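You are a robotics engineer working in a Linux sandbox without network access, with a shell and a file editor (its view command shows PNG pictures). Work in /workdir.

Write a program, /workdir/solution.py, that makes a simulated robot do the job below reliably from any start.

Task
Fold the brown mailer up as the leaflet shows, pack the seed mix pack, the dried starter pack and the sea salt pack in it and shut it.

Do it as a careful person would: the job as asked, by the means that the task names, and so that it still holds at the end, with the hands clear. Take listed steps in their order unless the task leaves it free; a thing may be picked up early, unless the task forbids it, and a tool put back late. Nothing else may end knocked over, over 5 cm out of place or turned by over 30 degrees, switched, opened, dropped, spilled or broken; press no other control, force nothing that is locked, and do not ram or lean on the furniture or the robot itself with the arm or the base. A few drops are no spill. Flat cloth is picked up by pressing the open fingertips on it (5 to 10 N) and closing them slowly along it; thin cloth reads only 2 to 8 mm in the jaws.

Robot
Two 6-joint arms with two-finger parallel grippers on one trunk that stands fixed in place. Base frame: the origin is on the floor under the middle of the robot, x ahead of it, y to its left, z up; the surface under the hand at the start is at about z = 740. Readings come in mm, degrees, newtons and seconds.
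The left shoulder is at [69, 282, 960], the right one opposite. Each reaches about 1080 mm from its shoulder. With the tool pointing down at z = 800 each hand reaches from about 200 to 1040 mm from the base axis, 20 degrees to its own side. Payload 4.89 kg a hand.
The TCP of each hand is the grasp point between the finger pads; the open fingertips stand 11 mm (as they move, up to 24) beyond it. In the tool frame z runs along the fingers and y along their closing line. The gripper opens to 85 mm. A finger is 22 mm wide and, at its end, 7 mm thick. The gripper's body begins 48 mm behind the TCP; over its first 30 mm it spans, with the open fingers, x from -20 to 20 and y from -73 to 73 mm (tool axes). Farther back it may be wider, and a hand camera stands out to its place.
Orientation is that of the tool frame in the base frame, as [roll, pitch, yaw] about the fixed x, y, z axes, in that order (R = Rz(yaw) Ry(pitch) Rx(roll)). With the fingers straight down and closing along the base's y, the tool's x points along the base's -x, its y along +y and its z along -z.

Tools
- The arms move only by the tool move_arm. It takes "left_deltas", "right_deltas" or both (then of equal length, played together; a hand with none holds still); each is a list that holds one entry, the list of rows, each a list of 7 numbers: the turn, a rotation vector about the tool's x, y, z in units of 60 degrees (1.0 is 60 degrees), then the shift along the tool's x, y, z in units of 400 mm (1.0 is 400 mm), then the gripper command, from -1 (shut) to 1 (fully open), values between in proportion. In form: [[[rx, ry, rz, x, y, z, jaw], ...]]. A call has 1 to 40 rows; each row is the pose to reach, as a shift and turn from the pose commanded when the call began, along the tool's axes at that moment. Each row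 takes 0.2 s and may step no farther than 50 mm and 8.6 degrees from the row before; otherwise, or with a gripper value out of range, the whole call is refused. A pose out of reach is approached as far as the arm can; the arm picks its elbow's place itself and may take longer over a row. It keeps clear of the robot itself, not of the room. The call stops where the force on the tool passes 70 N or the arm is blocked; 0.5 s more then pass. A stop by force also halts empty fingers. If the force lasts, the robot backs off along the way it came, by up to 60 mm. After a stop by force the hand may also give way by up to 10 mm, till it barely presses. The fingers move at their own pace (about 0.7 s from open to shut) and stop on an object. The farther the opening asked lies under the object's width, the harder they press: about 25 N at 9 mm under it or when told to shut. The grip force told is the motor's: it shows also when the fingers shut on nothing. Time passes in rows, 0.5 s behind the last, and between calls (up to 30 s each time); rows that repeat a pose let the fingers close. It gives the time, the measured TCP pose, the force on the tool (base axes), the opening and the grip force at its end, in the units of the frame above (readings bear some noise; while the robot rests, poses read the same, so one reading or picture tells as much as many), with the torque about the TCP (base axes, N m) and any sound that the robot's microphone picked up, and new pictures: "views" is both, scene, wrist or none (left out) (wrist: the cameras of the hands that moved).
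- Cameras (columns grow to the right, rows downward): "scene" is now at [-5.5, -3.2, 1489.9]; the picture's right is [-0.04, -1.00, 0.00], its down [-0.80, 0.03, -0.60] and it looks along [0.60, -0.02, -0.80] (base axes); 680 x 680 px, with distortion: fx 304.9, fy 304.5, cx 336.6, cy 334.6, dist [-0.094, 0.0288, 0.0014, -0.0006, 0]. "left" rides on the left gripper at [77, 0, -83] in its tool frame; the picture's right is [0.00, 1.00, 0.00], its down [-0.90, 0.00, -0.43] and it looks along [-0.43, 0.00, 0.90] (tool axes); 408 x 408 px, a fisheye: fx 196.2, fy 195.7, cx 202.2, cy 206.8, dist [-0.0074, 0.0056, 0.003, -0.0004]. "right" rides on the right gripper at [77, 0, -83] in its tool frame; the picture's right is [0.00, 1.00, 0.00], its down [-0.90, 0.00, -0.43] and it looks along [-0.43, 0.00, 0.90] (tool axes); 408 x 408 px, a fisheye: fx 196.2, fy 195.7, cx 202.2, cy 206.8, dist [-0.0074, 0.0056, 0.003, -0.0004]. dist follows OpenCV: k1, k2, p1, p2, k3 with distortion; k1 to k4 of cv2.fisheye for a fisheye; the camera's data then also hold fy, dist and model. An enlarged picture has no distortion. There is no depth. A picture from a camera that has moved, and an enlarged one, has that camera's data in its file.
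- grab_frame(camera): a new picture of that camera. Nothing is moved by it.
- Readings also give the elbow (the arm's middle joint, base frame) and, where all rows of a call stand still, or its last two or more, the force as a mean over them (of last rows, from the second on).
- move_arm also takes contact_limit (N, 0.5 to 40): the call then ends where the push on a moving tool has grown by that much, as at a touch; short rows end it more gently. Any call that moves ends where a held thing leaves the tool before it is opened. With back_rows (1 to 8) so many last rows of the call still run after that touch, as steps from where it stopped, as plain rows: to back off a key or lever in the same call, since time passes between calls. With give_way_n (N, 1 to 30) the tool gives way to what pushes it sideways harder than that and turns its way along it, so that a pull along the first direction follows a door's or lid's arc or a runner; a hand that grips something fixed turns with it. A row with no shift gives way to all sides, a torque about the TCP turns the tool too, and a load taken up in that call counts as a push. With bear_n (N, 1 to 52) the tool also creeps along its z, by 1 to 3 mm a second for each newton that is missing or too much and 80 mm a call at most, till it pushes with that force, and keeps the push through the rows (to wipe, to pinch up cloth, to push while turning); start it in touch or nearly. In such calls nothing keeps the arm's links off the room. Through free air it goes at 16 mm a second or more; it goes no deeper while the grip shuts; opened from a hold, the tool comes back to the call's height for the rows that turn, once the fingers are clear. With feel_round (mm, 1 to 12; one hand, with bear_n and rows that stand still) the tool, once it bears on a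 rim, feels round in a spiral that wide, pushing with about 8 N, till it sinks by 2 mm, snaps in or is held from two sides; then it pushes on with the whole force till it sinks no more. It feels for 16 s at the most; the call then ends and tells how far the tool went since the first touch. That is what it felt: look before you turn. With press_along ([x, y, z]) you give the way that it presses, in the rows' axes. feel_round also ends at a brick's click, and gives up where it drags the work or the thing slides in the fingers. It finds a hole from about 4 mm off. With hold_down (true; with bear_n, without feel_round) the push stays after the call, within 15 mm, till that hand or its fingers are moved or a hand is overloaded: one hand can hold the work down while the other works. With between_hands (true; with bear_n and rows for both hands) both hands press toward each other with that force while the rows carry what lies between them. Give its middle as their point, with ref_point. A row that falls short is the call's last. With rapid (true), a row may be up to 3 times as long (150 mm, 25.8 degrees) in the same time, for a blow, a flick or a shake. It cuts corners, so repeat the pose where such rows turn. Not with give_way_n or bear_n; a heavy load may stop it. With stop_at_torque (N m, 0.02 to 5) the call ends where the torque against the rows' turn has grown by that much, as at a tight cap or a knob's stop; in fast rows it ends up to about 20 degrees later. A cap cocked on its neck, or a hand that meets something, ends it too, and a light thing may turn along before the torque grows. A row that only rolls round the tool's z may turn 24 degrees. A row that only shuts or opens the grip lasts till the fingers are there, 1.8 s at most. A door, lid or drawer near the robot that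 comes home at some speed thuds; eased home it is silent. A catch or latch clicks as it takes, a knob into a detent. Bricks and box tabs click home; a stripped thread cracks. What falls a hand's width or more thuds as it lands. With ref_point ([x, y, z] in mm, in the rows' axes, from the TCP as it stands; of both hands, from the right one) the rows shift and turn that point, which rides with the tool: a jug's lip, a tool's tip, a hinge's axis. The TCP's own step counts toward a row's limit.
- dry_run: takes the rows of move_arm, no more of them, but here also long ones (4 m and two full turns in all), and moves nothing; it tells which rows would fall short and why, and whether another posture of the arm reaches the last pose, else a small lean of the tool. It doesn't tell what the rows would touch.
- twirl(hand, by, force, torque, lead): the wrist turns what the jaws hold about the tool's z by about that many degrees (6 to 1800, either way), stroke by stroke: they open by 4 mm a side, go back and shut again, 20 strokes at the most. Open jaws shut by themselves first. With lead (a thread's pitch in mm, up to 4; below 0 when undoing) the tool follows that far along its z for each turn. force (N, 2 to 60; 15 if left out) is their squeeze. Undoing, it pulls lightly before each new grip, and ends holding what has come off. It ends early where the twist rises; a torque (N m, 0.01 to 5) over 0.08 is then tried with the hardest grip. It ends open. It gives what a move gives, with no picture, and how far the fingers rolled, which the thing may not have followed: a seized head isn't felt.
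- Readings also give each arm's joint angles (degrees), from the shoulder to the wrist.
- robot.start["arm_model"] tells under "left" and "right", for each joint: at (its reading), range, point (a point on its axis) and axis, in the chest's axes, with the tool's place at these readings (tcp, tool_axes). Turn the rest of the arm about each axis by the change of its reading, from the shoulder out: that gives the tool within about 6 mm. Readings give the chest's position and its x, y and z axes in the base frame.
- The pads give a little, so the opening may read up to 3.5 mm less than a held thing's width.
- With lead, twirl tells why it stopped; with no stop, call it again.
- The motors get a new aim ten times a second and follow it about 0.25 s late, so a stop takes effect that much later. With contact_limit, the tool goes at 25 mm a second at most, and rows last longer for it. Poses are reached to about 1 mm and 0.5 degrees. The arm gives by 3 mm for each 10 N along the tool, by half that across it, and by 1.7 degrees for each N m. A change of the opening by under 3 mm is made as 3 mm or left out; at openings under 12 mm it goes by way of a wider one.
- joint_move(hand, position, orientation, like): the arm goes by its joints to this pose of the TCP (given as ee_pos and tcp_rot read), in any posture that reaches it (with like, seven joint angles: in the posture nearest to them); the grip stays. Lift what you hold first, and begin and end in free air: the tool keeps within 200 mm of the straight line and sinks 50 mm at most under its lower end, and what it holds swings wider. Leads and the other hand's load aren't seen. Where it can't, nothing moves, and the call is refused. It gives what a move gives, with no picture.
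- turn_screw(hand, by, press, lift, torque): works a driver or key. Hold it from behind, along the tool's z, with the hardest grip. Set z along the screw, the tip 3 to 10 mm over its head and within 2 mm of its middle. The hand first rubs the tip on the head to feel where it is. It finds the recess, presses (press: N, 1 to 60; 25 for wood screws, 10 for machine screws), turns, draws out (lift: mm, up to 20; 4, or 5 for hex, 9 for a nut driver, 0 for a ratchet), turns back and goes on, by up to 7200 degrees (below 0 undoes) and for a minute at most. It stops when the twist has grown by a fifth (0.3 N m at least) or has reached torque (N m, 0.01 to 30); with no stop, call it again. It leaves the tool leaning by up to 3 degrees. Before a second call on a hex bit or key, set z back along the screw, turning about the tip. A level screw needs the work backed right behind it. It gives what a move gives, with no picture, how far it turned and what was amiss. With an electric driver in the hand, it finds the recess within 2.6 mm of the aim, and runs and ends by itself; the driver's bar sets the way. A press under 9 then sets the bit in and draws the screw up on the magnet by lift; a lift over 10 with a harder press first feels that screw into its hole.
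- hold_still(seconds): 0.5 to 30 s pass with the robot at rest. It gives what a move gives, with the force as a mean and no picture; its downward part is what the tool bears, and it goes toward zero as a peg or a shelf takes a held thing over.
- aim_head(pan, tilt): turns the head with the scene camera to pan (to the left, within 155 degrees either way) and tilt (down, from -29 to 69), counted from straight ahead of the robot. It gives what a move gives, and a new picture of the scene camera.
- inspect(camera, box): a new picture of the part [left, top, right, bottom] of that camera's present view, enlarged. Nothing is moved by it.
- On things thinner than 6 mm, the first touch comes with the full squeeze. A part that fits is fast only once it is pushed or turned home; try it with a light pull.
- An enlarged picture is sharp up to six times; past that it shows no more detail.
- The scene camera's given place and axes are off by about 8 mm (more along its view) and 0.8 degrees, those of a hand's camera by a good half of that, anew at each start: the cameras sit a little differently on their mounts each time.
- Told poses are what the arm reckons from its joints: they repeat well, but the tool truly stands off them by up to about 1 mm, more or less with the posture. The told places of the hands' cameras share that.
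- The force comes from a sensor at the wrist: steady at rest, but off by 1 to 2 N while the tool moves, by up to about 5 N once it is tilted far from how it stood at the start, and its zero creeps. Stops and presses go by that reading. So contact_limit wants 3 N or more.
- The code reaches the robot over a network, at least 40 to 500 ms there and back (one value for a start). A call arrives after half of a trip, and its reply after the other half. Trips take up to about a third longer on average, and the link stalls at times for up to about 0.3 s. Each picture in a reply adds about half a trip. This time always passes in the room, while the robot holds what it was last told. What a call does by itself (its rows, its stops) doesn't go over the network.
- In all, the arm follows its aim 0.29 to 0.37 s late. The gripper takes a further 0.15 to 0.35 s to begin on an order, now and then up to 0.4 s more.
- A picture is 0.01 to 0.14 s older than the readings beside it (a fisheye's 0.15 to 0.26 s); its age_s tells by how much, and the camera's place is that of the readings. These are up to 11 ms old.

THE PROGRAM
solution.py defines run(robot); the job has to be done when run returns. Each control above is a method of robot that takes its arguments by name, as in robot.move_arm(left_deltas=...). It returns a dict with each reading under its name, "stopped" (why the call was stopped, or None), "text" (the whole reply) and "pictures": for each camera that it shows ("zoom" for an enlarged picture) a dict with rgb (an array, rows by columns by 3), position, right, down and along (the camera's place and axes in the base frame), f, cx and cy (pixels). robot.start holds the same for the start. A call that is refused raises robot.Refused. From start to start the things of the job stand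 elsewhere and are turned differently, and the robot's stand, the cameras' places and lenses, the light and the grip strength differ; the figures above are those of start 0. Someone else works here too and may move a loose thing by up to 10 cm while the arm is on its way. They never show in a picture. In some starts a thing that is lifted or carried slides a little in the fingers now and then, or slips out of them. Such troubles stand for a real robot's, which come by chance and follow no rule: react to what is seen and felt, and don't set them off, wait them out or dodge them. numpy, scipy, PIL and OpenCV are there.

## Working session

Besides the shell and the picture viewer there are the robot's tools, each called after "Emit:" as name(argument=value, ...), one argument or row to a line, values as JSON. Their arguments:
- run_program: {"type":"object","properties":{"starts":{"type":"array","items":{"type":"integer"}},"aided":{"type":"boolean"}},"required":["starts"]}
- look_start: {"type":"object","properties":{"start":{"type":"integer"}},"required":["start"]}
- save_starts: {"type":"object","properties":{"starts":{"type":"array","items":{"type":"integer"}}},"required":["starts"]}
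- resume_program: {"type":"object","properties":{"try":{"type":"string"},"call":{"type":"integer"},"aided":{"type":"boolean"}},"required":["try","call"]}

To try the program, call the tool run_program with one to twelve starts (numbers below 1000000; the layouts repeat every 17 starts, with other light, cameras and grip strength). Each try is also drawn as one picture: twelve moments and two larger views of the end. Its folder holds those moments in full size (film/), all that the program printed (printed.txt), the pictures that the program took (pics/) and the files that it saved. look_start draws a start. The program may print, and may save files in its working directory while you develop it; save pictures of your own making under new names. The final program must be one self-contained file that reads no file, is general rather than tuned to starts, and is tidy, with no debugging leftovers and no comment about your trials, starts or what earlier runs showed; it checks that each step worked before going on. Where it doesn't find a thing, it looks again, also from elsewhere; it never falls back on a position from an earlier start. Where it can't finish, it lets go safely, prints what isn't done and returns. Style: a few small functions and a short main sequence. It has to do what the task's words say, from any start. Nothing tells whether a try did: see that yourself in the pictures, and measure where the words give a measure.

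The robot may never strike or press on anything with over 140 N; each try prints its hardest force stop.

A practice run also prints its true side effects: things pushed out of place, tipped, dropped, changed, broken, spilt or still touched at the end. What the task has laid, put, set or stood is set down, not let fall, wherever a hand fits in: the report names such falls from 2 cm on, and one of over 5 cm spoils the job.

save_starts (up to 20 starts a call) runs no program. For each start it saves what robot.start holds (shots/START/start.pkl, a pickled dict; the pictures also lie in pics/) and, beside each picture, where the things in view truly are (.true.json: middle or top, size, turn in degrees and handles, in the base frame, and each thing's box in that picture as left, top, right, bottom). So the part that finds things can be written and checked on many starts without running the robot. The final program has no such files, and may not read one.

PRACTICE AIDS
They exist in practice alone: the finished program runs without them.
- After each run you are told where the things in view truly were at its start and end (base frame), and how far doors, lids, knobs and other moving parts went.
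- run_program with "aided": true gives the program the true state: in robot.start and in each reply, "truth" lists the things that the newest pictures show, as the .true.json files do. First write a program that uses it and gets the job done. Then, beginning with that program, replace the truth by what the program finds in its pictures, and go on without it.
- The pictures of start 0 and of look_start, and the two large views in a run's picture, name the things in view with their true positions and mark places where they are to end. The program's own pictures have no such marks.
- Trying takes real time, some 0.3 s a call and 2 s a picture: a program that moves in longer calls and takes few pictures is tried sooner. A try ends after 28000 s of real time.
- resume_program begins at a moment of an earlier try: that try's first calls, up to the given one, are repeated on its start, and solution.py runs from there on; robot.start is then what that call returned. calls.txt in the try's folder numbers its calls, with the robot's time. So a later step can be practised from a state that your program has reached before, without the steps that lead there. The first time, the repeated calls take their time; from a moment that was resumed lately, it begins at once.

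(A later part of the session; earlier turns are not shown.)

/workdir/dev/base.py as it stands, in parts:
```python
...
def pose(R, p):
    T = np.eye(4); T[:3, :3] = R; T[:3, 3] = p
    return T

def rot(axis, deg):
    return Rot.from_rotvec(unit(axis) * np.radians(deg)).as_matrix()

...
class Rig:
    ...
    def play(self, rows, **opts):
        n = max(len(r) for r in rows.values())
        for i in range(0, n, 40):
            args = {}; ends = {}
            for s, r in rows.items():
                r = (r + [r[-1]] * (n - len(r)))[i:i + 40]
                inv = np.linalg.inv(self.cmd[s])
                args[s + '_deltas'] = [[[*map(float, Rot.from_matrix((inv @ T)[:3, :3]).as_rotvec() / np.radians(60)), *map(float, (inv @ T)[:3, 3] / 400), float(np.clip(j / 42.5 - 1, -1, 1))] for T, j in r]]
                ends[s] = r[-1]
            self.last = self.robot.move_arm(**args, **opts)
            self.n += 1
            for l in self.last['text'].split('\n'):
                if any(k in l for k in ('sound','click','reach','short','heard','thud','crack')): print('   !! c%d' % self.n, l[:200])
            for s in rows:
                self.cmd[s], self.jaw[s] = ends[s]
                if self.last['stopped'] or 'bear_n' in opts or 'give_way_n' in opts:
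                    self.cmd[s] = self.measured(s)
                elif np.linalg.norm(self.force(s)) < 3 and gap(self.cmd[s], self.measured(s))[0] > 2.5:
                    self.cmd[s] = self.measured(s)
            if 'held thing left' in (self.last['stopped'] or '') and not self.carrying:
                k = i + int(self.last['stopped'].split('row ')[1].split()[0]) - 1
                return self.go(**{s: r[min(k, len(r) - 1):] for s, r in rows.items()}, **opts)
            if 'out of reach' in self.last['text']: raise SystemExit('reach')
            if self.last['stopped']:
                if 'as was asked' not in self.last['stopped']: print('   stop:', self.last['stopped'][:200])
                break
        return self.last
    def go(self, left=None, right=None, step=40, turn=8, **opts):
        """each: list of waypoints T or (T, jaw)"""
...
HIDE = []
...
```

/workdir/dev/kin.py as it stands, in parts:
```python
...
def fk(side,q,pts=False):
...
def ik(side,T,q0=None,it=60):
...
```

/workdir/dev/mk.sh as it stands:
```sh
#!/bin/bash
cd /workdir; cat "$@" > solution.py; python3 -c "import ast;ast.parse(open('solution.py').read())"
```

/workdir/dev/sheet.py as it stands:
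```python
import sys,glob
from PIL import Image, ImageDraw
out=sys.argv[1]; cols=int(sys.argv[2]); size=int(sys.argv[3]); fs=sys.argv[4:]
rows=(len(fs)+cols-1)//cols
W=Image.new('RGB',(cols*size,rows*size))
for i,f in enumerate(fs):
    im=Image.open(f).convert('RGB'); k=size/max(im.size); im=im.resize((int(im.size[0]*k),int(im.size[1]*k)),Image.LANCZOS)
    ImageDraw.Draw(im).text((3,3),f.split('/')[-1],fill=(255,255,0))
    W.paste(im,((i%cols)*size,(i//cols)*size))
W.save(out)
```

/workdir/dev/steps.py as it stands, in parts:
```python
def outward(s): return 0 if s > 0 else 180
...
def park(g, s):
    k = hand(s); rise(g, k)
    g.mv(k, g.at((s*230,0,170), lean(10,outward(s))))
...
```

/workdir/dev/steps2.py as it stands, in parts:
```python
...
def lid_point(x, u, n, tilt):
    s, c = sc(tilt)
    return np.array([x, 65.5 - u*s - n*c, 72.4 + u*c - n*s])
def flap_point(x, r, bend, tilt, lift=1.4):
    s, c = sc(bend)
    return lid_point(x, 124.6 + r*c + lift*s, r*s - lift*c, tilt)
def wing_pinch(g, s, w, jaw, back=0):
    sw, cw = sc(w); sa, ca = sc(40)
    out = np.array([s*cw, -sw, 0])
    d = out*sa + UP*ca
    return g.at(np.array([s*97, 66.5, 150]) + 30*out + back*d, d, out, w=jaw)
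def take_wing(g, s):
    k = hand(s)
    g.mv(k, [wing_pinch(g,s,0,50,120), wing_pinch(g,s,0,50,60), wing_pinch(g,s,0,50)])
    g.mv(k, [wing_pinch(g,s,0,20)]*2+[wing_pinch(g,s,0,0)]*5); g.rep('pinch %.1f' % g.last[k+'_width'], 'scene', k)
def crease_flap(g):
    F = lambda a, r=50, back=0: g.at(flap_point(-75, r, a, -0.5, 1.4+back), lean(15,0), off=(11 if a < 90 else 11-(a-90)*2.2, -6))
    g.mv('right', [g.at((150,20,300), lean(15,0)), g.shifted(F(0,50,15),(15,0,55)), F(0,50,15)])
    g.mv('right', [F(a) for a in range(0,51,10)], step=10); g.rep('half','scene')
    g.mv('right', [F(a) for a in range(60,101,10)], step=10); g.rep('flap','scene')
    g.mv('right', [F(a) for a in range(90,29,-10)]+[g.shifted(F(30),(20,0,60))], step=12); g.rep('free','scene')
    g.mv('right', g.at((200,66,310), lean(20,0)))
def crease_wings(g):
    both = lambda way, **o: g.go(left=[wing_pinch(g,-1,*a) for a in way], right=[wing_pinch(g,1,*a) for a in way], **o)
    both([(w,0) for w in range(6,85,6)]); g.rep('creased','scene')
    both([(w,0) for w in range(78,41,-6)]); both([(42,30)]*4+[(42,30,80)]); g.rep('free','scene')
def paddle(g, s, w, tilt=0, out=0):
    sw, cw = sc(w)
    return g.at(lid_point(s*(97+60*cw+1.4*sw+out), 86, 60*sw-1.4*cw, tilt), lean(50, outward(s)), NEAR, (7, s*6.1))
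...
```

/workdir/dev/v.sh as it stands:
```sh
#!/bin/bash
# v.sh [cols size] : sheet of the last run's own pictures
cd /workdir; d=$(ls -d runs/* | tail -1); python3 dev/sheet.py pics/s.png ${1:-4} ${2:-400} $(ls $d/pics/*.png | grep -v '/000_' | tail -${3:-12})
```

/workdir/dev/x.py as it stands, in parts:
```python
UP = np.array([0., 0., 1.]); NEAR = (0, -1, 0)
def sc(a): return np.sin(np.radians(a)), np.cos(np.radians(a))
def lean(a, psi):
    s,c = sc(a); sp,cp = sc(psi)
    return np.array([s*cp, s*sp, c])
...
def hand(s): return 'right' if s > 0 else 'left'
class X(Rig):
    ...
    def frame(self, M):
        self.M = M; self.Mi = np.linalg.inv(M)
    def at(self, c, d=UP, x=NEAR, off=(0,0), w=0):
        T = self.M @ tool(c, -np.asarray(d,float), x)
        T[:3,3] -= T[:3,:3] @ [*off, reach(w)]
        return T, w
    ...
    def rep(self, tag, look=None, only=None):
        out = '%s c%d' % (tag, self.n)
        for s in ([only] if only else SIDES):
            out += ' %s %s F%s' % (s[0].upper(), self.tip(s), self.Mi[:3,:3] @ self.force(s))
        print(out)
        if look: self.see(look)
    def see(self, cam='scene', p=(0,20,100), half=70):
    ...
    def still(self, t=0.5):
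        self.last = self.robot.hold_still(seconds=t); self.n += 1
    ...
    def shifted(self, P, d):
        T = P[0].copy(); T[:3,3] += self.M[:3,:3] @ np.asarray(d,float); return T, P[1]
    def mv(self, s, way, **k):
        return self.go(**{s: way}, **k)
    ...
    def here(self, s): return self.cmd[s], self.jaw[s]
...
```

Emit:
resume_program(
  try="037_start12",
  call=258,
  aided=true,
)

```text
start 12: the program crashed; ended at 483 s after 31 calls; force stops 0; side effects: kit box left roll is still touched; seed mix pack was let fall 5 cm into its place; picture: runs/039_start12/film.png
truly, at the start (base frame, mm): brown mailer middle [484.0, -55.0, 741.0], turned -88.0 degrees; seed mix pack middle [812.0, 157.0, 748.0], turned 155.0 degrees; brown mailer inside top [488.0, -55.0, 743.0], turned -88.0 degrees; dried starter pack middle [470.0, 280.0, 748.0], turned 48.0 degrees; sea salt pack middle [562.0, -411.0, 748.0], turned 30.0 degrees; brown mailer right back ear middle [587.0, -186.0, 741.0], turned to 0.0 degrees (shut 90.0, open 0.0); brown mailer right inner wall middle [492.0, -276.0, 741.0], turned to 0.0 degrees (shut 90.0, open 0.0); brown mailer right wall top middle [490.0, -238.0, 741.0], turned to 0.0 degrees (shut 90.0, open 0.0); brown mailer right lid wing middle [686.0, -172.0, 741.0], turned to 0.0 degrees (shut 90.0, open 0.0); brown mailer right outer wall middle [489.0, -199.0, 741.0], turned to 0.0 degrees (shut 90.0, open 0.0); brown mailer left inner wall middle [477.0, 166.0, 741.0], turned to 0.0 degrees (shut 90.0, open 0.0); brown mailer left back ear middle [578.0, 82.0, 741.0], turned to 0.0 degrees (shut 90.0, open 0.0); brown mailer left wall top middle [479.0, 128.0, 741.0], turned to 0.0 degrees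 (shut 90.0, open 0.0); brown mailer left outer wall middle [480.0, 89.0, 741.0], turned to 0.0 degrees (shut 90.0, open 0.0); brown mailer left lid wing middle [678.0, 75.0, 741.0], turned to 0.0 degrees (shut 90.0, open 0.0); brown mailer right front ear middle [391.0, -192.0, 741.0], turned to 0.0 degrees (shut 90.0, open 0.0)
truly, at the end (base frame, mm): brown mailer middle [487.0, -23.0, 741.0], turned -92.0 degrees; seed mix pack middle [812.0, 156.0, 748.0], turned 160.0 degrees; brown mailer inside top [491.0, -24.0, 743.0], turned -92.0 degrees; dried starter pack middle [494.0, 36.0, 751.0], turned -1.0 degrees; sea salt pack middle [490.0, -24.0, 751.0], turned -2.0 degrees; brown mailer left wall top middle [490.0, 82.0, 813.0], turned to 87.4 degrees (shut 90.0, open 0.0); brown mailer left front ear middle [455.0, 83.0, 776.0], turned to 89.6 degrees (shut 90.0, open 0.0); brown mailer left outer wall middle [490.0, 85.0, 777.0], turned to 89.6 degrees (shut 90.0, open 0.0); brown mailer left inner wall middle [490.0, 78.0, 778.0], turned to 92.1 degrees (shut 90.0, open 0.0); brown mailer right wall top middle [484.0, -129.0, 813.0], turned to 78.0 degrees (shut 90.0, open 0.0); brown mailer left lid wing middle [531.0, 89.0, 875.0], turned to 50.2 degrees (shut 90.0, open 0.0); brown mailer right outer wall middle [484.0, -132.0, 777.0], turned to 89.7 degrees (shut 90.0, open 0.0); brown mailer right front ear middle [448.0, -127.0, 776.0], turned to 89.6 degrees (shut 90.0, open 0.0); brown mailer right inner wall middle [484.0, -125.0, 779.0], turned to 101.3 degrees (shut 90.0, open 0.0); brown mailer right lid wing middle [524.0, -139.0, 875.0], turned to 49.9 degrees (shut 90.0, open 0.0); brown mailer right back ear middle [518.0, -130.0, 775.0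], turned to 89.6 degrees (shut 90.0, open 0.0)
truly, parts that move: brown mailer right back ear turns from 90 (shut) to 0 (open) degrees: 0 at the start, 0 to 89.6 on the way, 89.6 at the end; brown mailer right inner wall turns from 90 (shut) to 0 (open) degrees: 0 at the start, 0 to 101.3 on the way, 101.3 at the end; brown mailer right wall top turns from 90 (shut) to 0 (open) degrees: 0 at the start, 0 to 78 on the way, 78 at the end; brown mailer right lid wing turns from 90 (shut) to 0 (open) degrees: 0 at the start, -0.5 to 96.9 on the way, 49.9 at the end; brown mailer right outer wall turns from 90 (shut) to 0 (open) degrees: 0 at the start, 0 to 89.7 on the way, 89.7 at the end; brown mailer left inner wall turns from 90 (shut) to 0 (open) degrees: 0 at the start, 0 to 92.1 on the way, 92.1 at the end; brown mailer left back ear turns from 90 (shut) to 0 (open) degrees: 0 at the start, 0 to 0 on the way, 0 at the end; brown mailer left wall top turns from 90 (shut) to 0 (open) degrees: 0 at the start, 0 to 87.4 on the way, 87.4 at the end
pinch 3.0 c2 L [-127.4   66.8  150.2] F[ 1.6  0.7 -0.7]
     box [492.0, -55.0, 741.0] -88.0 0 | BW=89 LLW=0 L=0 RLW=0 TF=-0
half c5 L [-127.4   66.   150.2] F[ 2.1 -2.8 -1.5] R [-81.8  41.5 233.5] F[-1.7  3.2  4.1]
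     box [493.0, -55.0, 742.0] -89.0 0 | BW=90 FW=89 LLW=0 L=2 RLW=0 TF=44
flap c7 L [-127.3   66.6  150.1] F[ 2.3 -1.  -1.3] R [-81.5   6.3 191.8] F[0.9 1.5 3.5]
     box [493.0, -55.0, 742.0] -89.0 0 | BW=90 FW=89 LLW=1 L=1 RLW=0 TF=98
free c9 L [-127.4   66.9  150.2] F[ 1.7  1.3 -0.8] R [-61.7  54.3 300.9] F[ 0.3 -0.  -0.3]
     box [494.0, -55.0, 742.0] -88.0 0 | BW=90 FW=89 LLW=0 L=0 RLW=0 TF=50
pinch 3.0 c13 R [126.4  66.2 149.5] F[ 0.4  0.4 -0.4]
     box [493.0, -55.0, 742.0] -88.0 0 | LLW=1 L=0 RLW=-0 TF=50
creased c15 L [-100.9   36.9  151.3] F[3.1 0.7 2. ] R [100.   36.2 150.3] F[0.7 1.4 0.9]
     box [494.0, -54.0, 742.0] -89.0 0 | LLW=85 L=0 RLW=82 TF=50
free c18 L [-158.3   12.   210.9] F[ 3.   0.7 -1.7] R [156.9  11.8 211.1] F[-0.4  1.1 -0.4]
     box [494.0, -54.0, 741.0] -89.0 0 | LLW=42 L=0 RLW=40 TF=50
70 c21 L [-123.9   17.   153.3] F[ 0.9  2.  -0.8] R [122.7  16.6 153.6] F[ 1.   0.8 -1.5]
     box [494.0, -54.0, 741.0] -89.0 0 | LLW=70 RLW=69
97 c23 L [-96.   13.5 153.5] F[ 0.5  1.3 -1. ] R [ 95.1  12.2 153.7] F[ 1.9  0.9 -1.5]
     box [494.0, -54.0, 741.0] -89.0 0 | LLW=98 L=-0 RLW=97 TF=50
lid30 c25 L [-96.2 -22.1 111.5] F[2.3 1.6 0. ] R [ 95.4 -23.2 112.1] F[ 0.3  0.8 -0.9]
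     box [493.0, -53.0, 741.0] -89.0 0 | LLW=50 RLW=50
lid50 c27 L [-95.7 -31.   78.4] F[1.5 0.2 6.1] R [ 94.6 -31.8  78.2] F[-0.4  1.9  3.5]
     box [493.0, -53.0, 741.0] -89.0 0 | LLW=50 RLW=50
free c29 L [-134.6  -30.6   77.7] F[3.9 2.  0.8] R [135.3 -31.9  77. ] F[-0.2  0.6 -1.3]
     box [487.0, -23.0, 741.0] -92.0 0 | LLW=50 RLW=50
moved
```

```bash
cd /workdir && dev/v.sh 4 300 8
```

```text
(no output)
```

View /workdir/pics/s.png

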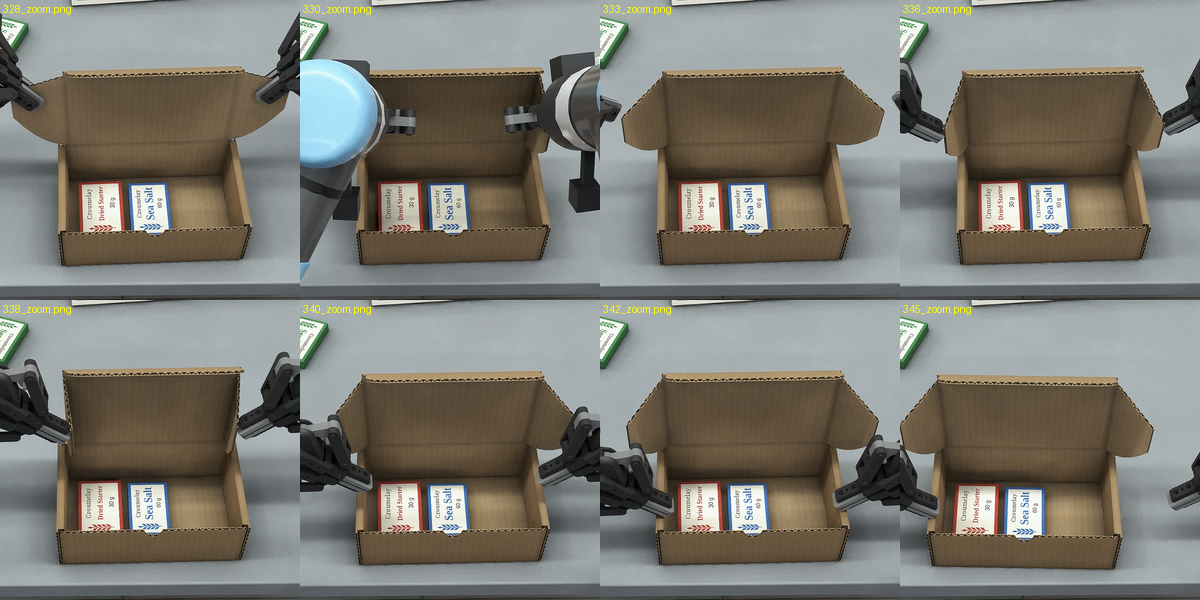

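```bash
cd /workdir && cat > dev/e.py <<'EOF'
def run(robot):
    g = X(robot); g.frame(pose(rot((0,0,1),-87.8),[491,-55,740])); g.scene = robot.grab_frame(camera='scene')['pictures']['scene']
    g.jaw = dict(left=0, right=0); g.strict = False
    HIDE.extend(['ear','left inner','right inner','outer','top'])
    both = lambda way, **o: g.go(left=[paddle(g,-1,*a) for a in way], right=[paddle(g,1,*a) for a in way], **o)
    for t in (0,3,6,9,12,16,20,24):
        both([(97,t)]); g.rep('t%d' % t, 'scene')
EOF
dev/mk.sh dev/base.py dev/x.py dev/steps.py dev/steps2.py dev/e.py; sed -n '279,284p' runs/039*/calls.txt
```

```text
279 472.1 s move_arm
280 474.5 s move_arm
281 474.5 s inspect
282 476.4 s move_arm
283 476.5 s inspect
284 478.4 s move_arm
```

Emit:
resume_program(
  try="039_start12",
  call=282,
  aided=true,
)

```text
start 12: the program ran to its end; ended at 485 s after 17 calls; force stops 0; side effects: seed mix pack was let fall 5 cm into its place; picture: runs/040_start12/film.png
truly, at the start (base frame, mm): brown mailer middle [484.0, -55.0, 741.0], turned -88.0 degrees; seed mix pack middle [812.0, 157.0, 748.0], turned 155.0 degrees; brown mailer inside top [488.0, -55.0, 743.0], turned -88.0 degrees; dried starter pack middle [470.0, 280.0, 748.0], turned 48.0 degrees; sea salt pack middle [562.0, -411.0, 748.0], turned 30.0 degrees; brown mailer right back ear middle [587.0, -186.0, 741.0], turned to 0.0 degrees (shut 90.0, open 0.0); brown mailer right inner wall middle [492.0, -276.0, 741.0], turned to 0.0 degrees (shut 90.0, open 0.0); brown mailer right wall top middle [490.0, -238.0, 741.0], turned to 0.0 degrees (shut 90.0, open 0.0); brown mailer right lid wing middle [686.0, -172.0, 741.0], turned to 0.0 degrees (shut 90.0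, open 0.0); brown mailer right outer wall middle [489.0, -199.0, 741.0], turned to 0.0 degrees (shut 90.0, open 0.0); brown mailer left inner wall middle [477.0, 166.0, 741.0], turned to 0.0 degrees (shut 90.0, open 0.0); brown mailer left back ear middle [578.0, 82.0, 741.0], turned to 0.0 degrees (shut 90.0, open 0.0); brown mailer left wall top middle [479.0, 128.0, 741.0], turned to 0.0 degrees (shut 90.0, open 0.0); brown mailer left outer wall middle [480.0, 89.0, 741.0], turned to 0.0 degrees (shut 90.0, open 0.0); brown mailer left lid wing middle [678.0, 75.0, 741.0], turned to 0.0 degrees (shut 90.0, open 0.0); brown mailer right front ear middle [391.0, -192.0, 741.0], turned to 0.0 degrees (shut 90.0, open 0.0)
truly, at the end (base frame, mm): brown mailer middle [493.0, -43.0, 741.0], turned -89.0 degrees; seed mix pack middle [812.0, 156.0, 748.0], turned 160.0 degrees; brown mailer inside top [497.0, -43.0, 743.0], turned -89.0 degrees; dried starter pack middle [496.0, 16.0, 751.0], turned 1.0 degrees; sea salt pack middle [495.0, -44.0, 751.0], turned 1.0 degrees; brown mailer right lid wing middle [533.0, -155.0, 875.0], turned to 54.7 degrees (shut 90.0, open 0.0); brown mailer left lid wing middle [530.0, 69.0, 875.0], turned to 56.3 degrees (shut 90.0, open 0.0); brown mailer left wall top middle [491.0, 62.0, 813.0], turned to 87.3 degrees (shut 90.0, open 0.0); brown mailer right wall top middle [494.0, -148.0, 813.0], turned to 78.0 degrees (shut 90.0, open 0.0); brown mailer left inner wall middle [491.0, 59.0, 778.0], turned to 92.1 degrees (shut 90.0, open 0.0); brown mailer right inner wall middle [494.0, -144.0, 779.0], turned to 101.3 degrees (shut 90.0, open 0.0); brown mailer right outer wall middle [494.0, -151.0, 777.0], turned to 89.7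 degrees (shut 90.0, open 0.0); brown mailer left front ear middle [456.0, 62.0, 776.0], turned to 89.6 degrees (shut 90.0, open 0.0); brown mailer left outer wall middle [491.0, 66.0, 777.0], turned to 89.6 degrees (shut 90.0, open 0.0); brown mailer right front ear middle [458.0, -148.0, 776.0], turned to 89.6 degrees (shut 90.0, open 0.0); brown mailer right back ear middle [528.0, -147.0, 775.0], turned to 89.6 degrees (shut 90.0, open 0.0)
truly, parts that move: brown mailer right back ear turns from 90 (shut) to 0 (open) degrees: 0 at the start, 0 to 89.6 on the way, 89.6 at the end; brown mailer right inner wall turns from 90 (shut) to 0 (open) degrees: 0 at the start, 0 to 101.3 on the way, 101.3 at the end; brown mailer right wall top turns from 90 (shut) to 0 (open) degrees: 0 at the start, 0 to 78 on the way, 78 at the end; brown mailer right lid wing turns from 90 (shut) to 0 (open) degrees: 0 at the start, -0.5 to 97.5 on the way, 54.7 at the end; brown mailer right outer wall turns from 90 (shut) to 0 (open) degrees: 0 at the start, 0 to 89.7 on the way, 89.7 at the end; brown mailer left inner wall turns from 90 (shut) to 0 (open) degrees: 0 at the start, 0 to 92.1 on the way, 92.1 at the end; brown mailer left back ear turns from 90 (shut) to 0 (open) degrees: 0 at the start, 0 to 0 on the way, 0 at the end; brown mailer left wall top turns from 90 (shut) to 0 (open) degrees: 0 at the start, 0 to 87.3 on the way, 87.3 at the end
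t0 c1 L [-94.9  13.3 153.8] F[ 0.5  2.1 -1.2] R [ 94.5  13.3 153.6] F[ 2.1  0.3 -2.2]
     box [494.0, -53.0, 742.0] -89.0 0 | LLW=99 L=-0 RLW=98 TF=50
t3 c3 L [-94.7   8.  150.3] F[1.3 1.8 0.1] R [ 94.7   8.5 150.6] F[ 1.5  1.2 -1.1]
     box [494.0, -53.0, 741.0] -89.0 0 | LLW=100 L=3 RLW=97 TF=50
t6 c5 L [-94.5   3.7 147. ] F[1.5 1.8 0.1] R [ 95.1   4.4 146.6] F[ 1.3  0.7 -0.5]
     box [494.0, -53.0, 741.0] -89.0 0 | LLW=100 L=4 RLW=96 TF=50
t9 c7 L [-94.3   0.3 143.5] F[ 0.6  2.1 -0.7] R [ 95.2   0.3 143.4] F[ 1.   0.5 -0.3]
     box [494.0, -53.0, 741.0] -89.0 0 | LLW=100 RLW=96 TF=50
t12 c9 L [-94.8  -3.9 139.5] F[ 1.5  2.1 -0.2] R [ 94.9  -3.6 139.2] F[ 1.5  0.7 -0.5]
     box [494.0, -53.0, 741.0] -89.0 0 | LLW=98 RLW=96
t16 c11 L [-94.9  -8.8 133.9] F[ 1.4  1.9 -0.5] R [ 95.3  -7.8 134.4] F[ 1.1  0.6 -0.8]
     box [494.0, -53.0, 741.0] -89.0 0 | LLW=98 RLW=95
t20 c13 L [-94.7 -13.4 127.6] F[ 2.2  1.3 -0.8] R [ 95.3 -12.4 128.2] F[ 0.6  0.9 -0.8]
     box [493.0, -48.0, 742.0] -89.0 0 | LLW=56 RLW=89
t24 c15 L [-94.8 -17.2 122. ] F[ 2.4  1.5 -0.9] R [ 94.7 -16.3 121.8] F[ 0.1  0.8 -1. ]
     box [493.0, -43.0, 741.0] -89.0 0 | LLW=56 RLW=55
```

```bash
cd /workdir
python3 - <<'EOF'
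s=open('dev/steps2.py').read()
s=s[:s.index('def wing_pinch')]+'''def wing_pinch(g, s, w, jaw, back=0, tilt=0, away=0):
    sw, cw = sc(w); sa, ca = sc(36)
    R = rot((1,0,0), tilt)
    out = R @ [s*cw, -sw, 0]
    d = out*sa + R @ UP*ca
    return g.at(lid_point(s*97, 80, -1, tilt) + 32*out + back*d + [0,away,0], d, out, w=jaw)
'''+s[s.index('def take_wing'):s.index('def crease_wings')]+'''def carry_lid(g, away):
    both = lambda way, **o: g.go(left=[wing_pinch(g,-1,*a) for a in way], right=[wing_pinch(g,1,*a) for a in way], **o)
    both([(w,0,0,0,away*w/91) for w in range(7,92,6)]); 
    g.frame(g.M @ pose(np.eye(3), (0,away,0))); g.rep('creased','scene')
    both([(91,0,0,t) for t in range(4,25,4)]); g.rep('24','scene')
    both([(91,0,0,t) for t in range(28,49,4)]); g.rep('48','scene')
def drop_wing(g, s):
    k = hand(s); P = lambda back: wing_pinch(g,s,91,16,back,48)
    g.mv(k, [P(0)]*4); g.rep('open','scene',k)
    g.mv(k, [P(85), g.shifted(P(85),(s*60,0,40)), g.at((s*170,-60,230), lean(30,outward(s)))], step=25); g.rep('out','scene',k)
def tuck(g):
    top = lambda t, off=0: g.at(lid_point(45, 100, -1.4-off, t), lean(25,0), off=(-11*(t<85), -6))
    drop_wing(g, 1)
    g.mv('right', [top(48,45), top(48,10)]); g.mv('right', top(49), step=4); g.rep('on lid','scene')
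    drop_wing(g, -1)
    def flap(b, t, off=0, r=48): return g.at(flap_point(-45, r, b, t, 1.4+off), lean(25,180), off=(-11, 6))
    g.mv('left', [flap(50,49,50), flap(50,49,8)])
    g.mv('left', [flap(b,49) for b in range(50,91,10)], step=8); g.rep('90','scene')
    g.mv('left', [flap(b,49) for b in (100,106,112)], step=8); g.rep('112','scene')
    g.go(left=[flap(112,t) for t in (53,57,61,64)], right=[top(t) for t in (53,57,61,64)]); g.rep('enter','scene')
    g.mv('left', g.shifted(g.here('left'), (0,-25,10))); g.rep('left off','scene')
    park(g, -1)
    g.mv('right', [top(t) for t in (68,72,76,80,84,88,91)], step=6); g.rep('shut','scene')
    g.mv('right', top(90,40), step=8); g.rep('free','scene')
'''
open('dev/steps2.py','w').write(s)
EOF
cat > dev/e.py <<'EOF'
def run(robot):
    g = X(robot); g.frame(pose(rot((0,0,1),-87.8),[491,-55,740])); g.scene = robot.grab_frame(camera='scene')['pictures']['scene']
    g.jaw = dict(left=0, right=0)
    HIDE.extend(['ear','left inner','right inner','outer','top'])
    take_wing(g,-1); crease_flap(g); take_wing(g,1); carry_lid(g, 100); tuck(g)
    park(g, 1); g.still(5); g.see()
EOF
dev/mk.sh dev/base.py dev/x.py dev/steps.py dev/steps2.py dev/e.py
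```

```text
(no output)
```

Emit:
resume_program(
  try="037_start12",
  call=258,
  aided=true,
)

```text
start 12: the program crashed; ended at 469 s after 23 calls; force stops 0; side effects: kit box left dust is still touched; picture: runs/041_start12/film.png
truly, at the start (base frame, mm): brown mailer middle [484.0, -55.0, 741.0], turned -88.0 degrees; seed mix pack middle [812.0, 157.0, 748.0], turned 155.0 degrees; brown mailer inside top [488.0, -55.0, 743.0], turned -88.0 degrees; dried starter pack middle [470.0, 280.0, 748.0], turned 48.0 degrees; sea salt pack middle [562.0, -411.0, 748.0], turned 30.0 degrees; brown mailer right back ear middle [587.0, -186.0, 741.0], turned to 0.0 degrees (shut 90.0, open 0.0); brown mailer right inner wall middle [492.0, -276.0, 741.0], turned to 0.0 degrees (shut 90.0, open 0.0); brown mailer right wall top middle [490.0, -238.0, 741.0], turned to 0.0 degrees (shut 90.0, open 0.0); brown mailer right lid wing middle [686.0, -172.0, 741.0], turned to 0.0 degrees (shut 90.0, open 0.0); brown mailer right outer wall middle [489.0, -199.0, 741.0], turned to 0.0 degrees (shut 90.0, open 0.0); brown mailer left inner wall middle [477.0, 166.0, 741.0], turned to 0.0 degrees (shut 90.0, open 0.0); brown mailer left back ear middle [578.0, 82.0, 741.0], turned to 0.0 degrees (shut 90.0, open 0.0); brown mailer left wall top middle [479.0, 128.0, 741.0], turned to 0.0 degrees (shut 90.0, open 0.0); brown mailer left outer wall middle [480.0, 89.0, 741.0], turned to 0.0 degrees (shut 90.0, open 0.0); brown mailer left lid wing middle [678.0, 75.0, 741.0], turned to 0.0 degrees (shut 90.0, open 0.0); brown mailer right front ear middle [391.0, -192.0, 741.0], turned to 0.0 degrees (shut 90.0, open 0.0)
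truly, at the end (base frame, mm): brown mailer middle [601.0, -50.0, 745.0], turned -88.0 degrees; seed mix pack middle [812.0, 156.0, 748.0], turned 160.0 degrees; brown mailer inside top [605.0, -50.0, 747.0], turned -88.0 degrees; dried starter pack middle [598.0, 9.0, 755.0], turned 3.0 degrees; sea salt pack middle [599.0, -52.0, 755.0], turned 2.0 degrees; brown mailer left lid wing middle [593.0, 47.0, 847.0], turned to 90.2 degrees (shut 90.0, open 0.0); brown mailer right lid wing middle [601.0, -148.0, 847.0], turned to 88.0 degrees (shut 90.0, open 0.0); brown mailer right wall top middle [601.0, -155.0, 817.0], turned to 77.8 degrees (shut 90.0, open 0.0); brown mailer left wall top middle [593.0, 55.0, 816.0], turned to 87.3 degrees (shut 90.0, open 0.0); brown mailer right front ear middle [568.0, -156.0, 778.0], turned to 89.6 degrees (shut 90.0, open 0.0); brown mailer right inner wall middle [603.0, -151.0, 783.0], turned to 101.5 degrees (shut 90.0, open 0.0); brown mailer right outer wall middle [603.0, -158.0, 781.0], turned to 89.7 degrees (shut 90.0, open 0.0); brown mailer left outer wall middle [595.0, 59.0, 781.0], turned to 89.6 degrees (shut 90.0, open 0.0); brown mailer right back ear middle [638.0, -154.0, 781.0], turned to 89.6 degrees (shut 90.0, open 0.0); brown mailer tuck flap middle [541.0, -52.0, 907.0], turned to 49.6 degrees (shut 90.0, open 0.0); brown mailer lid middle [616.0, -49.0, 865.0], turned to 39.5 degrees (shut 90.0, open 0.0)
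truly, parts that move: brown mailer right back ear turns from 90 (shut) to 0 (open) degrees: 0 at the start, 0 to 89.6 on the way, 89.6 at the end; brown mailer right inner wall turns from 90 (shut) to 0 (open) degrees: 0 at the start, 0 to 101.5 on the way, 101.5 at the end; brown mailer right wall top turns from 90 (shut) to 0 (open) degrees: 0 at the start, 0 to 78 on the way, 77.8 at the end; brown mailer right lid wing turns from 90 (shut) to 0 (open) degrees: 0 at the start, -0.6 to 89.9 on the way, 88 at the end; brown mailer right outer wall turns from 90 (shut) to 0 (open) degrees: 0 at the start, 0 to 89.7 on the way, 89.7 at the end; brown mailer left inner wall turns from 90 (shut) to 0 (open) degrees: 0 at the start, 0 to 92.1 on the way, 92.1 at the end; brown mailer left back ear turns from 90 (shut) to 0 (open) degrees: 0 at the start, 0 to 0 on the way, 0 at the end; brown mailer left wall top turns from 90 (shut) to 0 (open) degrees: 0 at the start, 0 to 87.3 on the way, 87.3 at the end
pinch 3.0 c2 L [-129.3   66.8  152.4] F[ 1.8  0.7 -0.1]
     box [492.0, -55.0, 741.0] -88.0 0 | BW=89 LLW=0 L=0 RLW=0 TF=-0
half c5 L [-129.2   65.9  152.5] F[ 1.7 -3.3 -0.7] R [-82.2  41.4 233.5] F[-1.9  3.9  3.5]
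     box [491.0, -54.0, 742.0] -89.0 0 | BW=89 FW=89 LLW=1 L=2 RLW=0 TF=44
flap c7 L [-129.1   66.5  152.5] F[ 2.5 -1.3 -0.9] R [-81.9   6.4 192.2] F[0.2 1.4 3.5]
     box [491.0, -54.0, 742.0] -89.0 0 | BW=90 FW=89 LLW=1 L=1 RLW=0 TF=98
free c9 L [-129.4   67.   152.5] F[ 1.6  1.3 -0.1] R [-61.3  53.9 301.4] F[ 0.2  0.2 -0.2]
     box [493.0, -55.0, 742.0] -89.0 0 | BW=90 FW=89 LLW=1 L=0 RLW=0 TF=50
pinch 3.0 c13 R [128.7  66.3 152.2] F[-0.7  0.3  0.1]
     box [493.0, -55.0, 742.0] -88.0 0 | LLW=1 L=0 RLW=-1 TF=50
creased c15 L [-97.   34.6 153.6] F[ 2.5 -1.9  1.6] R [ 96.1  34.1 152.8] F[-0.2  0.3  3.6]
     box [588.0, -50.0, 745.0] -89.0 3 | LLW=92 L=4 RLW=90 TF=50
24 c17 L [-97.1   5.2 133.2] F[3.5 0.4 0.1] R [ 96.    4.5 132.9] F[0.7 2.5 1.7]
     box [595.0, -50.0, 742.0] -89.0 0 | LLW=92 L=23 RLW=90 TF=50
   stop: stopped in row 6 (left hand): the arm was blocked (forearm on something outside); the commanded pose is now the measured one
48 c19 L [-97.8 -11.2 112.4] F[ 3.2  0.3 -1.8] R [ 95.5 -13.  109.4] F[0.7 1.7 8.8]
     box [594.0, -46.0, 745.0] -89.0 2 | LLW=92 RLW=88 TF=50
   stop: stopped in row 2 (right hand): the arm was blocked (forearm on something outside); the commanded pose is now the measured one
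open c21 R [ 94.8 -16.5 108.7] F[-0.1  2.   0.2]
     box [601.0, -50.0, 745.0] -88.0 3 | LLW=90 RLW=88 TF=50
moved
```

```bash
cd /workdir && dev/v.sh 5 280 15
```

```text
(no output)
```

View /workdir/pics/s.png

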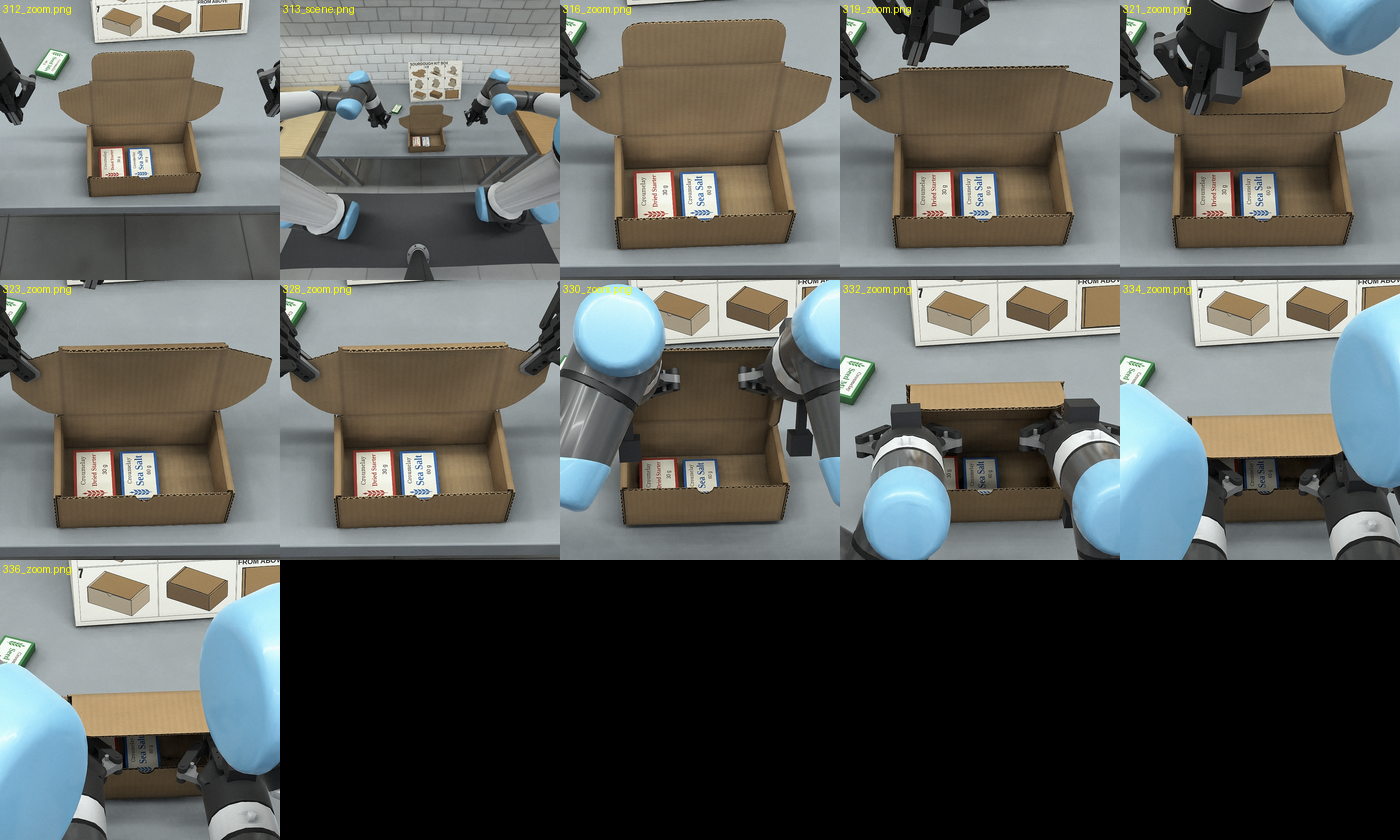

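```bash
cd /workdir && cat > /tmp/k.py <<'EOF'
import sys; sys.path.insert(0,'/workdir/dev')
from kin import *
exec(open('/workdir/dev/base.py').read()); exec(open('/workdir/dev/x.py').read()); exec(open('/workdir/dev/steps.py').read()); exec(open('/workdir/dev/steps2.py').read())
class G(X):
    def __init__(s): pass
g=G(); g.frame(pose(rot((0,0,1),-87.8),[591,-51,740]))
for s in (-1,1):
    q=None
    for a in [(0,0,0,0),(45,0,0,0),(91,0,0,0),(91,0,0,24),(91,0,0,44)]:
        T=wing_pinch(g,s,*a)[0]; q,e=ik(hand(s),T,q)
        E,o=fk(hand(s),q,True); print(hand(s),a,q,round(e,1),[p.round() .tolist() for p,_ in o[3:]])
EOF
python3 /tmp/k.py
```

```text
left (0, 0, 0, 0) [  4.8  26.7   0.  101.2 133.   54.3 -81.4] 0.0 [[250.0, 397.0, 1340.0], [558.0, 371.0, 1099.0], [547.0, 245.0, 1099.0], [649.0, 178.0, 1026.0]]
left (45, 0, 0, 0) [ 13.1  22.3   0.  117.5 172.   73.1 -24.8] 0.0 [[215.0, 377.0, 1353.0], [462.0, 319.0, 1054.0], [433.0, 196.0, 1054.0], [559.0, 136.0, 1026.0]]
left (91, 0, 0, 0) [ 29.4  26.2   0.  110.7 168.4 108.4  27.3] 0.0 [[220.0, 322.0, 1341.0], [454.0, 190.0, 1055.0], [391.0, 80.0, 1055.0], [525.0, 41.0, 1026.0]]
left (91, 0, 0, 24) [ 36.1  39.    0.  119.4 211.8 123.   22.5] 0.0 [[272.0, 257.0, 1290.0], [389.0, 172.0, 925.0], [314.0, 69.0, 925.0], [449.0, 38.0, 956.0]]
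left (91, 0, 0, 44) [ 40.   58.1   0.  113.2 247.7 132.    9.8] 0.0 [[332.0, 183.0, 1185.0], [377.0, 144.0, 797.0], [296.0, 47.0, 797.0], [412.0, 37.0, 877.0]]
right (0, 0, 0, 0) [ -4.5  25.3   0.  100.4 120.8  54.3 -98.2] 0.0 [[242.0, -427.0, 1344.0], [559.0, -452.0, 1116.0], [569.0, -326.0, 1116.0], [666.0, -275.0, 1026.0]]
right (45, 0, 0, 0) [  0.3  18.2   0.  121.9 166.5  64.6 -40.8] 0.0 [[193.0, -412.0, 1364.0], [444.0, -411.0, 1063.0], [444.0, -284.0, 1063.0], [573.0, -240.0, 1027.0]]
right (91, 0, 0, 0) [ 17.5  20.7   0.  121.  176.6  99.5  13.3] 0.0 [[201.0, -368.0, 1358.0], [433.0, -295.0, 1050.0], [395.0, -174.0, 1050.0], [532.0, -148.0, 1027.0]]
right (91, 0, 0, 24) [ 21.6  36.1   0.  131.7 226.2 107.3  10.8] 0.1 [[290.0, -321.0, 1304.0], [367.0, -291.0, 921.0], [321.0, -173.0, 921.0], [456.0, -151.0, 956.0]]
right (91, 0, 0, 44) [ 24.3  57.7   0.  126.9 263.8 112.3   4.9] 0.0 [[385.0, -266.0, 1187.0], [356.0, -279.0, 796.0], [304.0, -163.0, 796.0], [419.0, -152.0, 877.0]]
```

View /workdir/runs/041_start12/film.png

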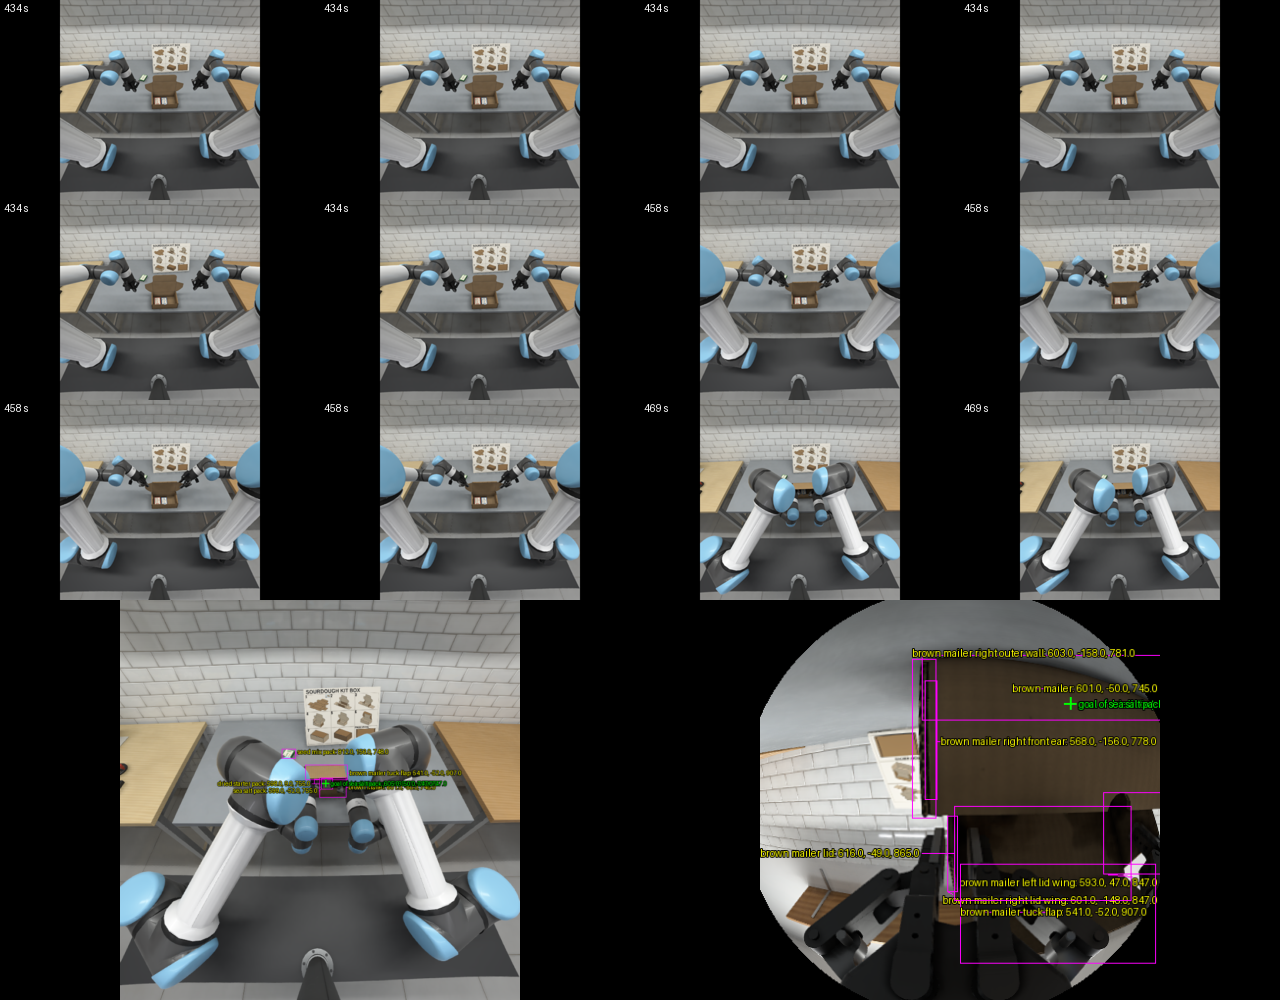

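```bash
cd /workdir
python3 - <<'EOF'
s=open('dev/steps2.py').read()
s=s.replace("sa, ca = sc(36)","sa, ca = sc(26)").replace("+ 32*out +","+ 42*out +").replace("range(28,49,4)","range(26,47,4)").replace("back,48)","back,46)")
s=s.replace("top(48,45), top(48,10)]); g.mv('right', top(49)","top(44,50), top(44,14)]); g.mv('right', top(47)").replace(",49,",",47,").replace(",49)",",47)").replace("(53,57,61,64)","(51,55,59,62,65)")
s=s.replace("range(4,25,4)","range(2,23,4)")
open('dev/steps2.py','w').write(s)
EOF
sed -i "s/g.jaw = dict(left=0, right=0)/g.jaw = dict(left=0, right=0); g.strict = False/" dev/e.py
python3 - <<'EOF'
s=open('/workdir/dev/base.py').read()
s=s.replace("if 'out of reach' in self.last['text']: raise SystemExit('reach')","if 'out of reach' in self.last['text']: raise SystemExit('reach')\n            if 'blocked' in (self.last['stopped'] or ''): raise SystemExit(self.last['stopped'])")
open('/workdir/dev/base.py','w').write(s)
EOF
dev/mk.sh dev/base.py dev/x.py dev/steps.py dev/steps2.py dev/e.py
```

```text
(no output)
```

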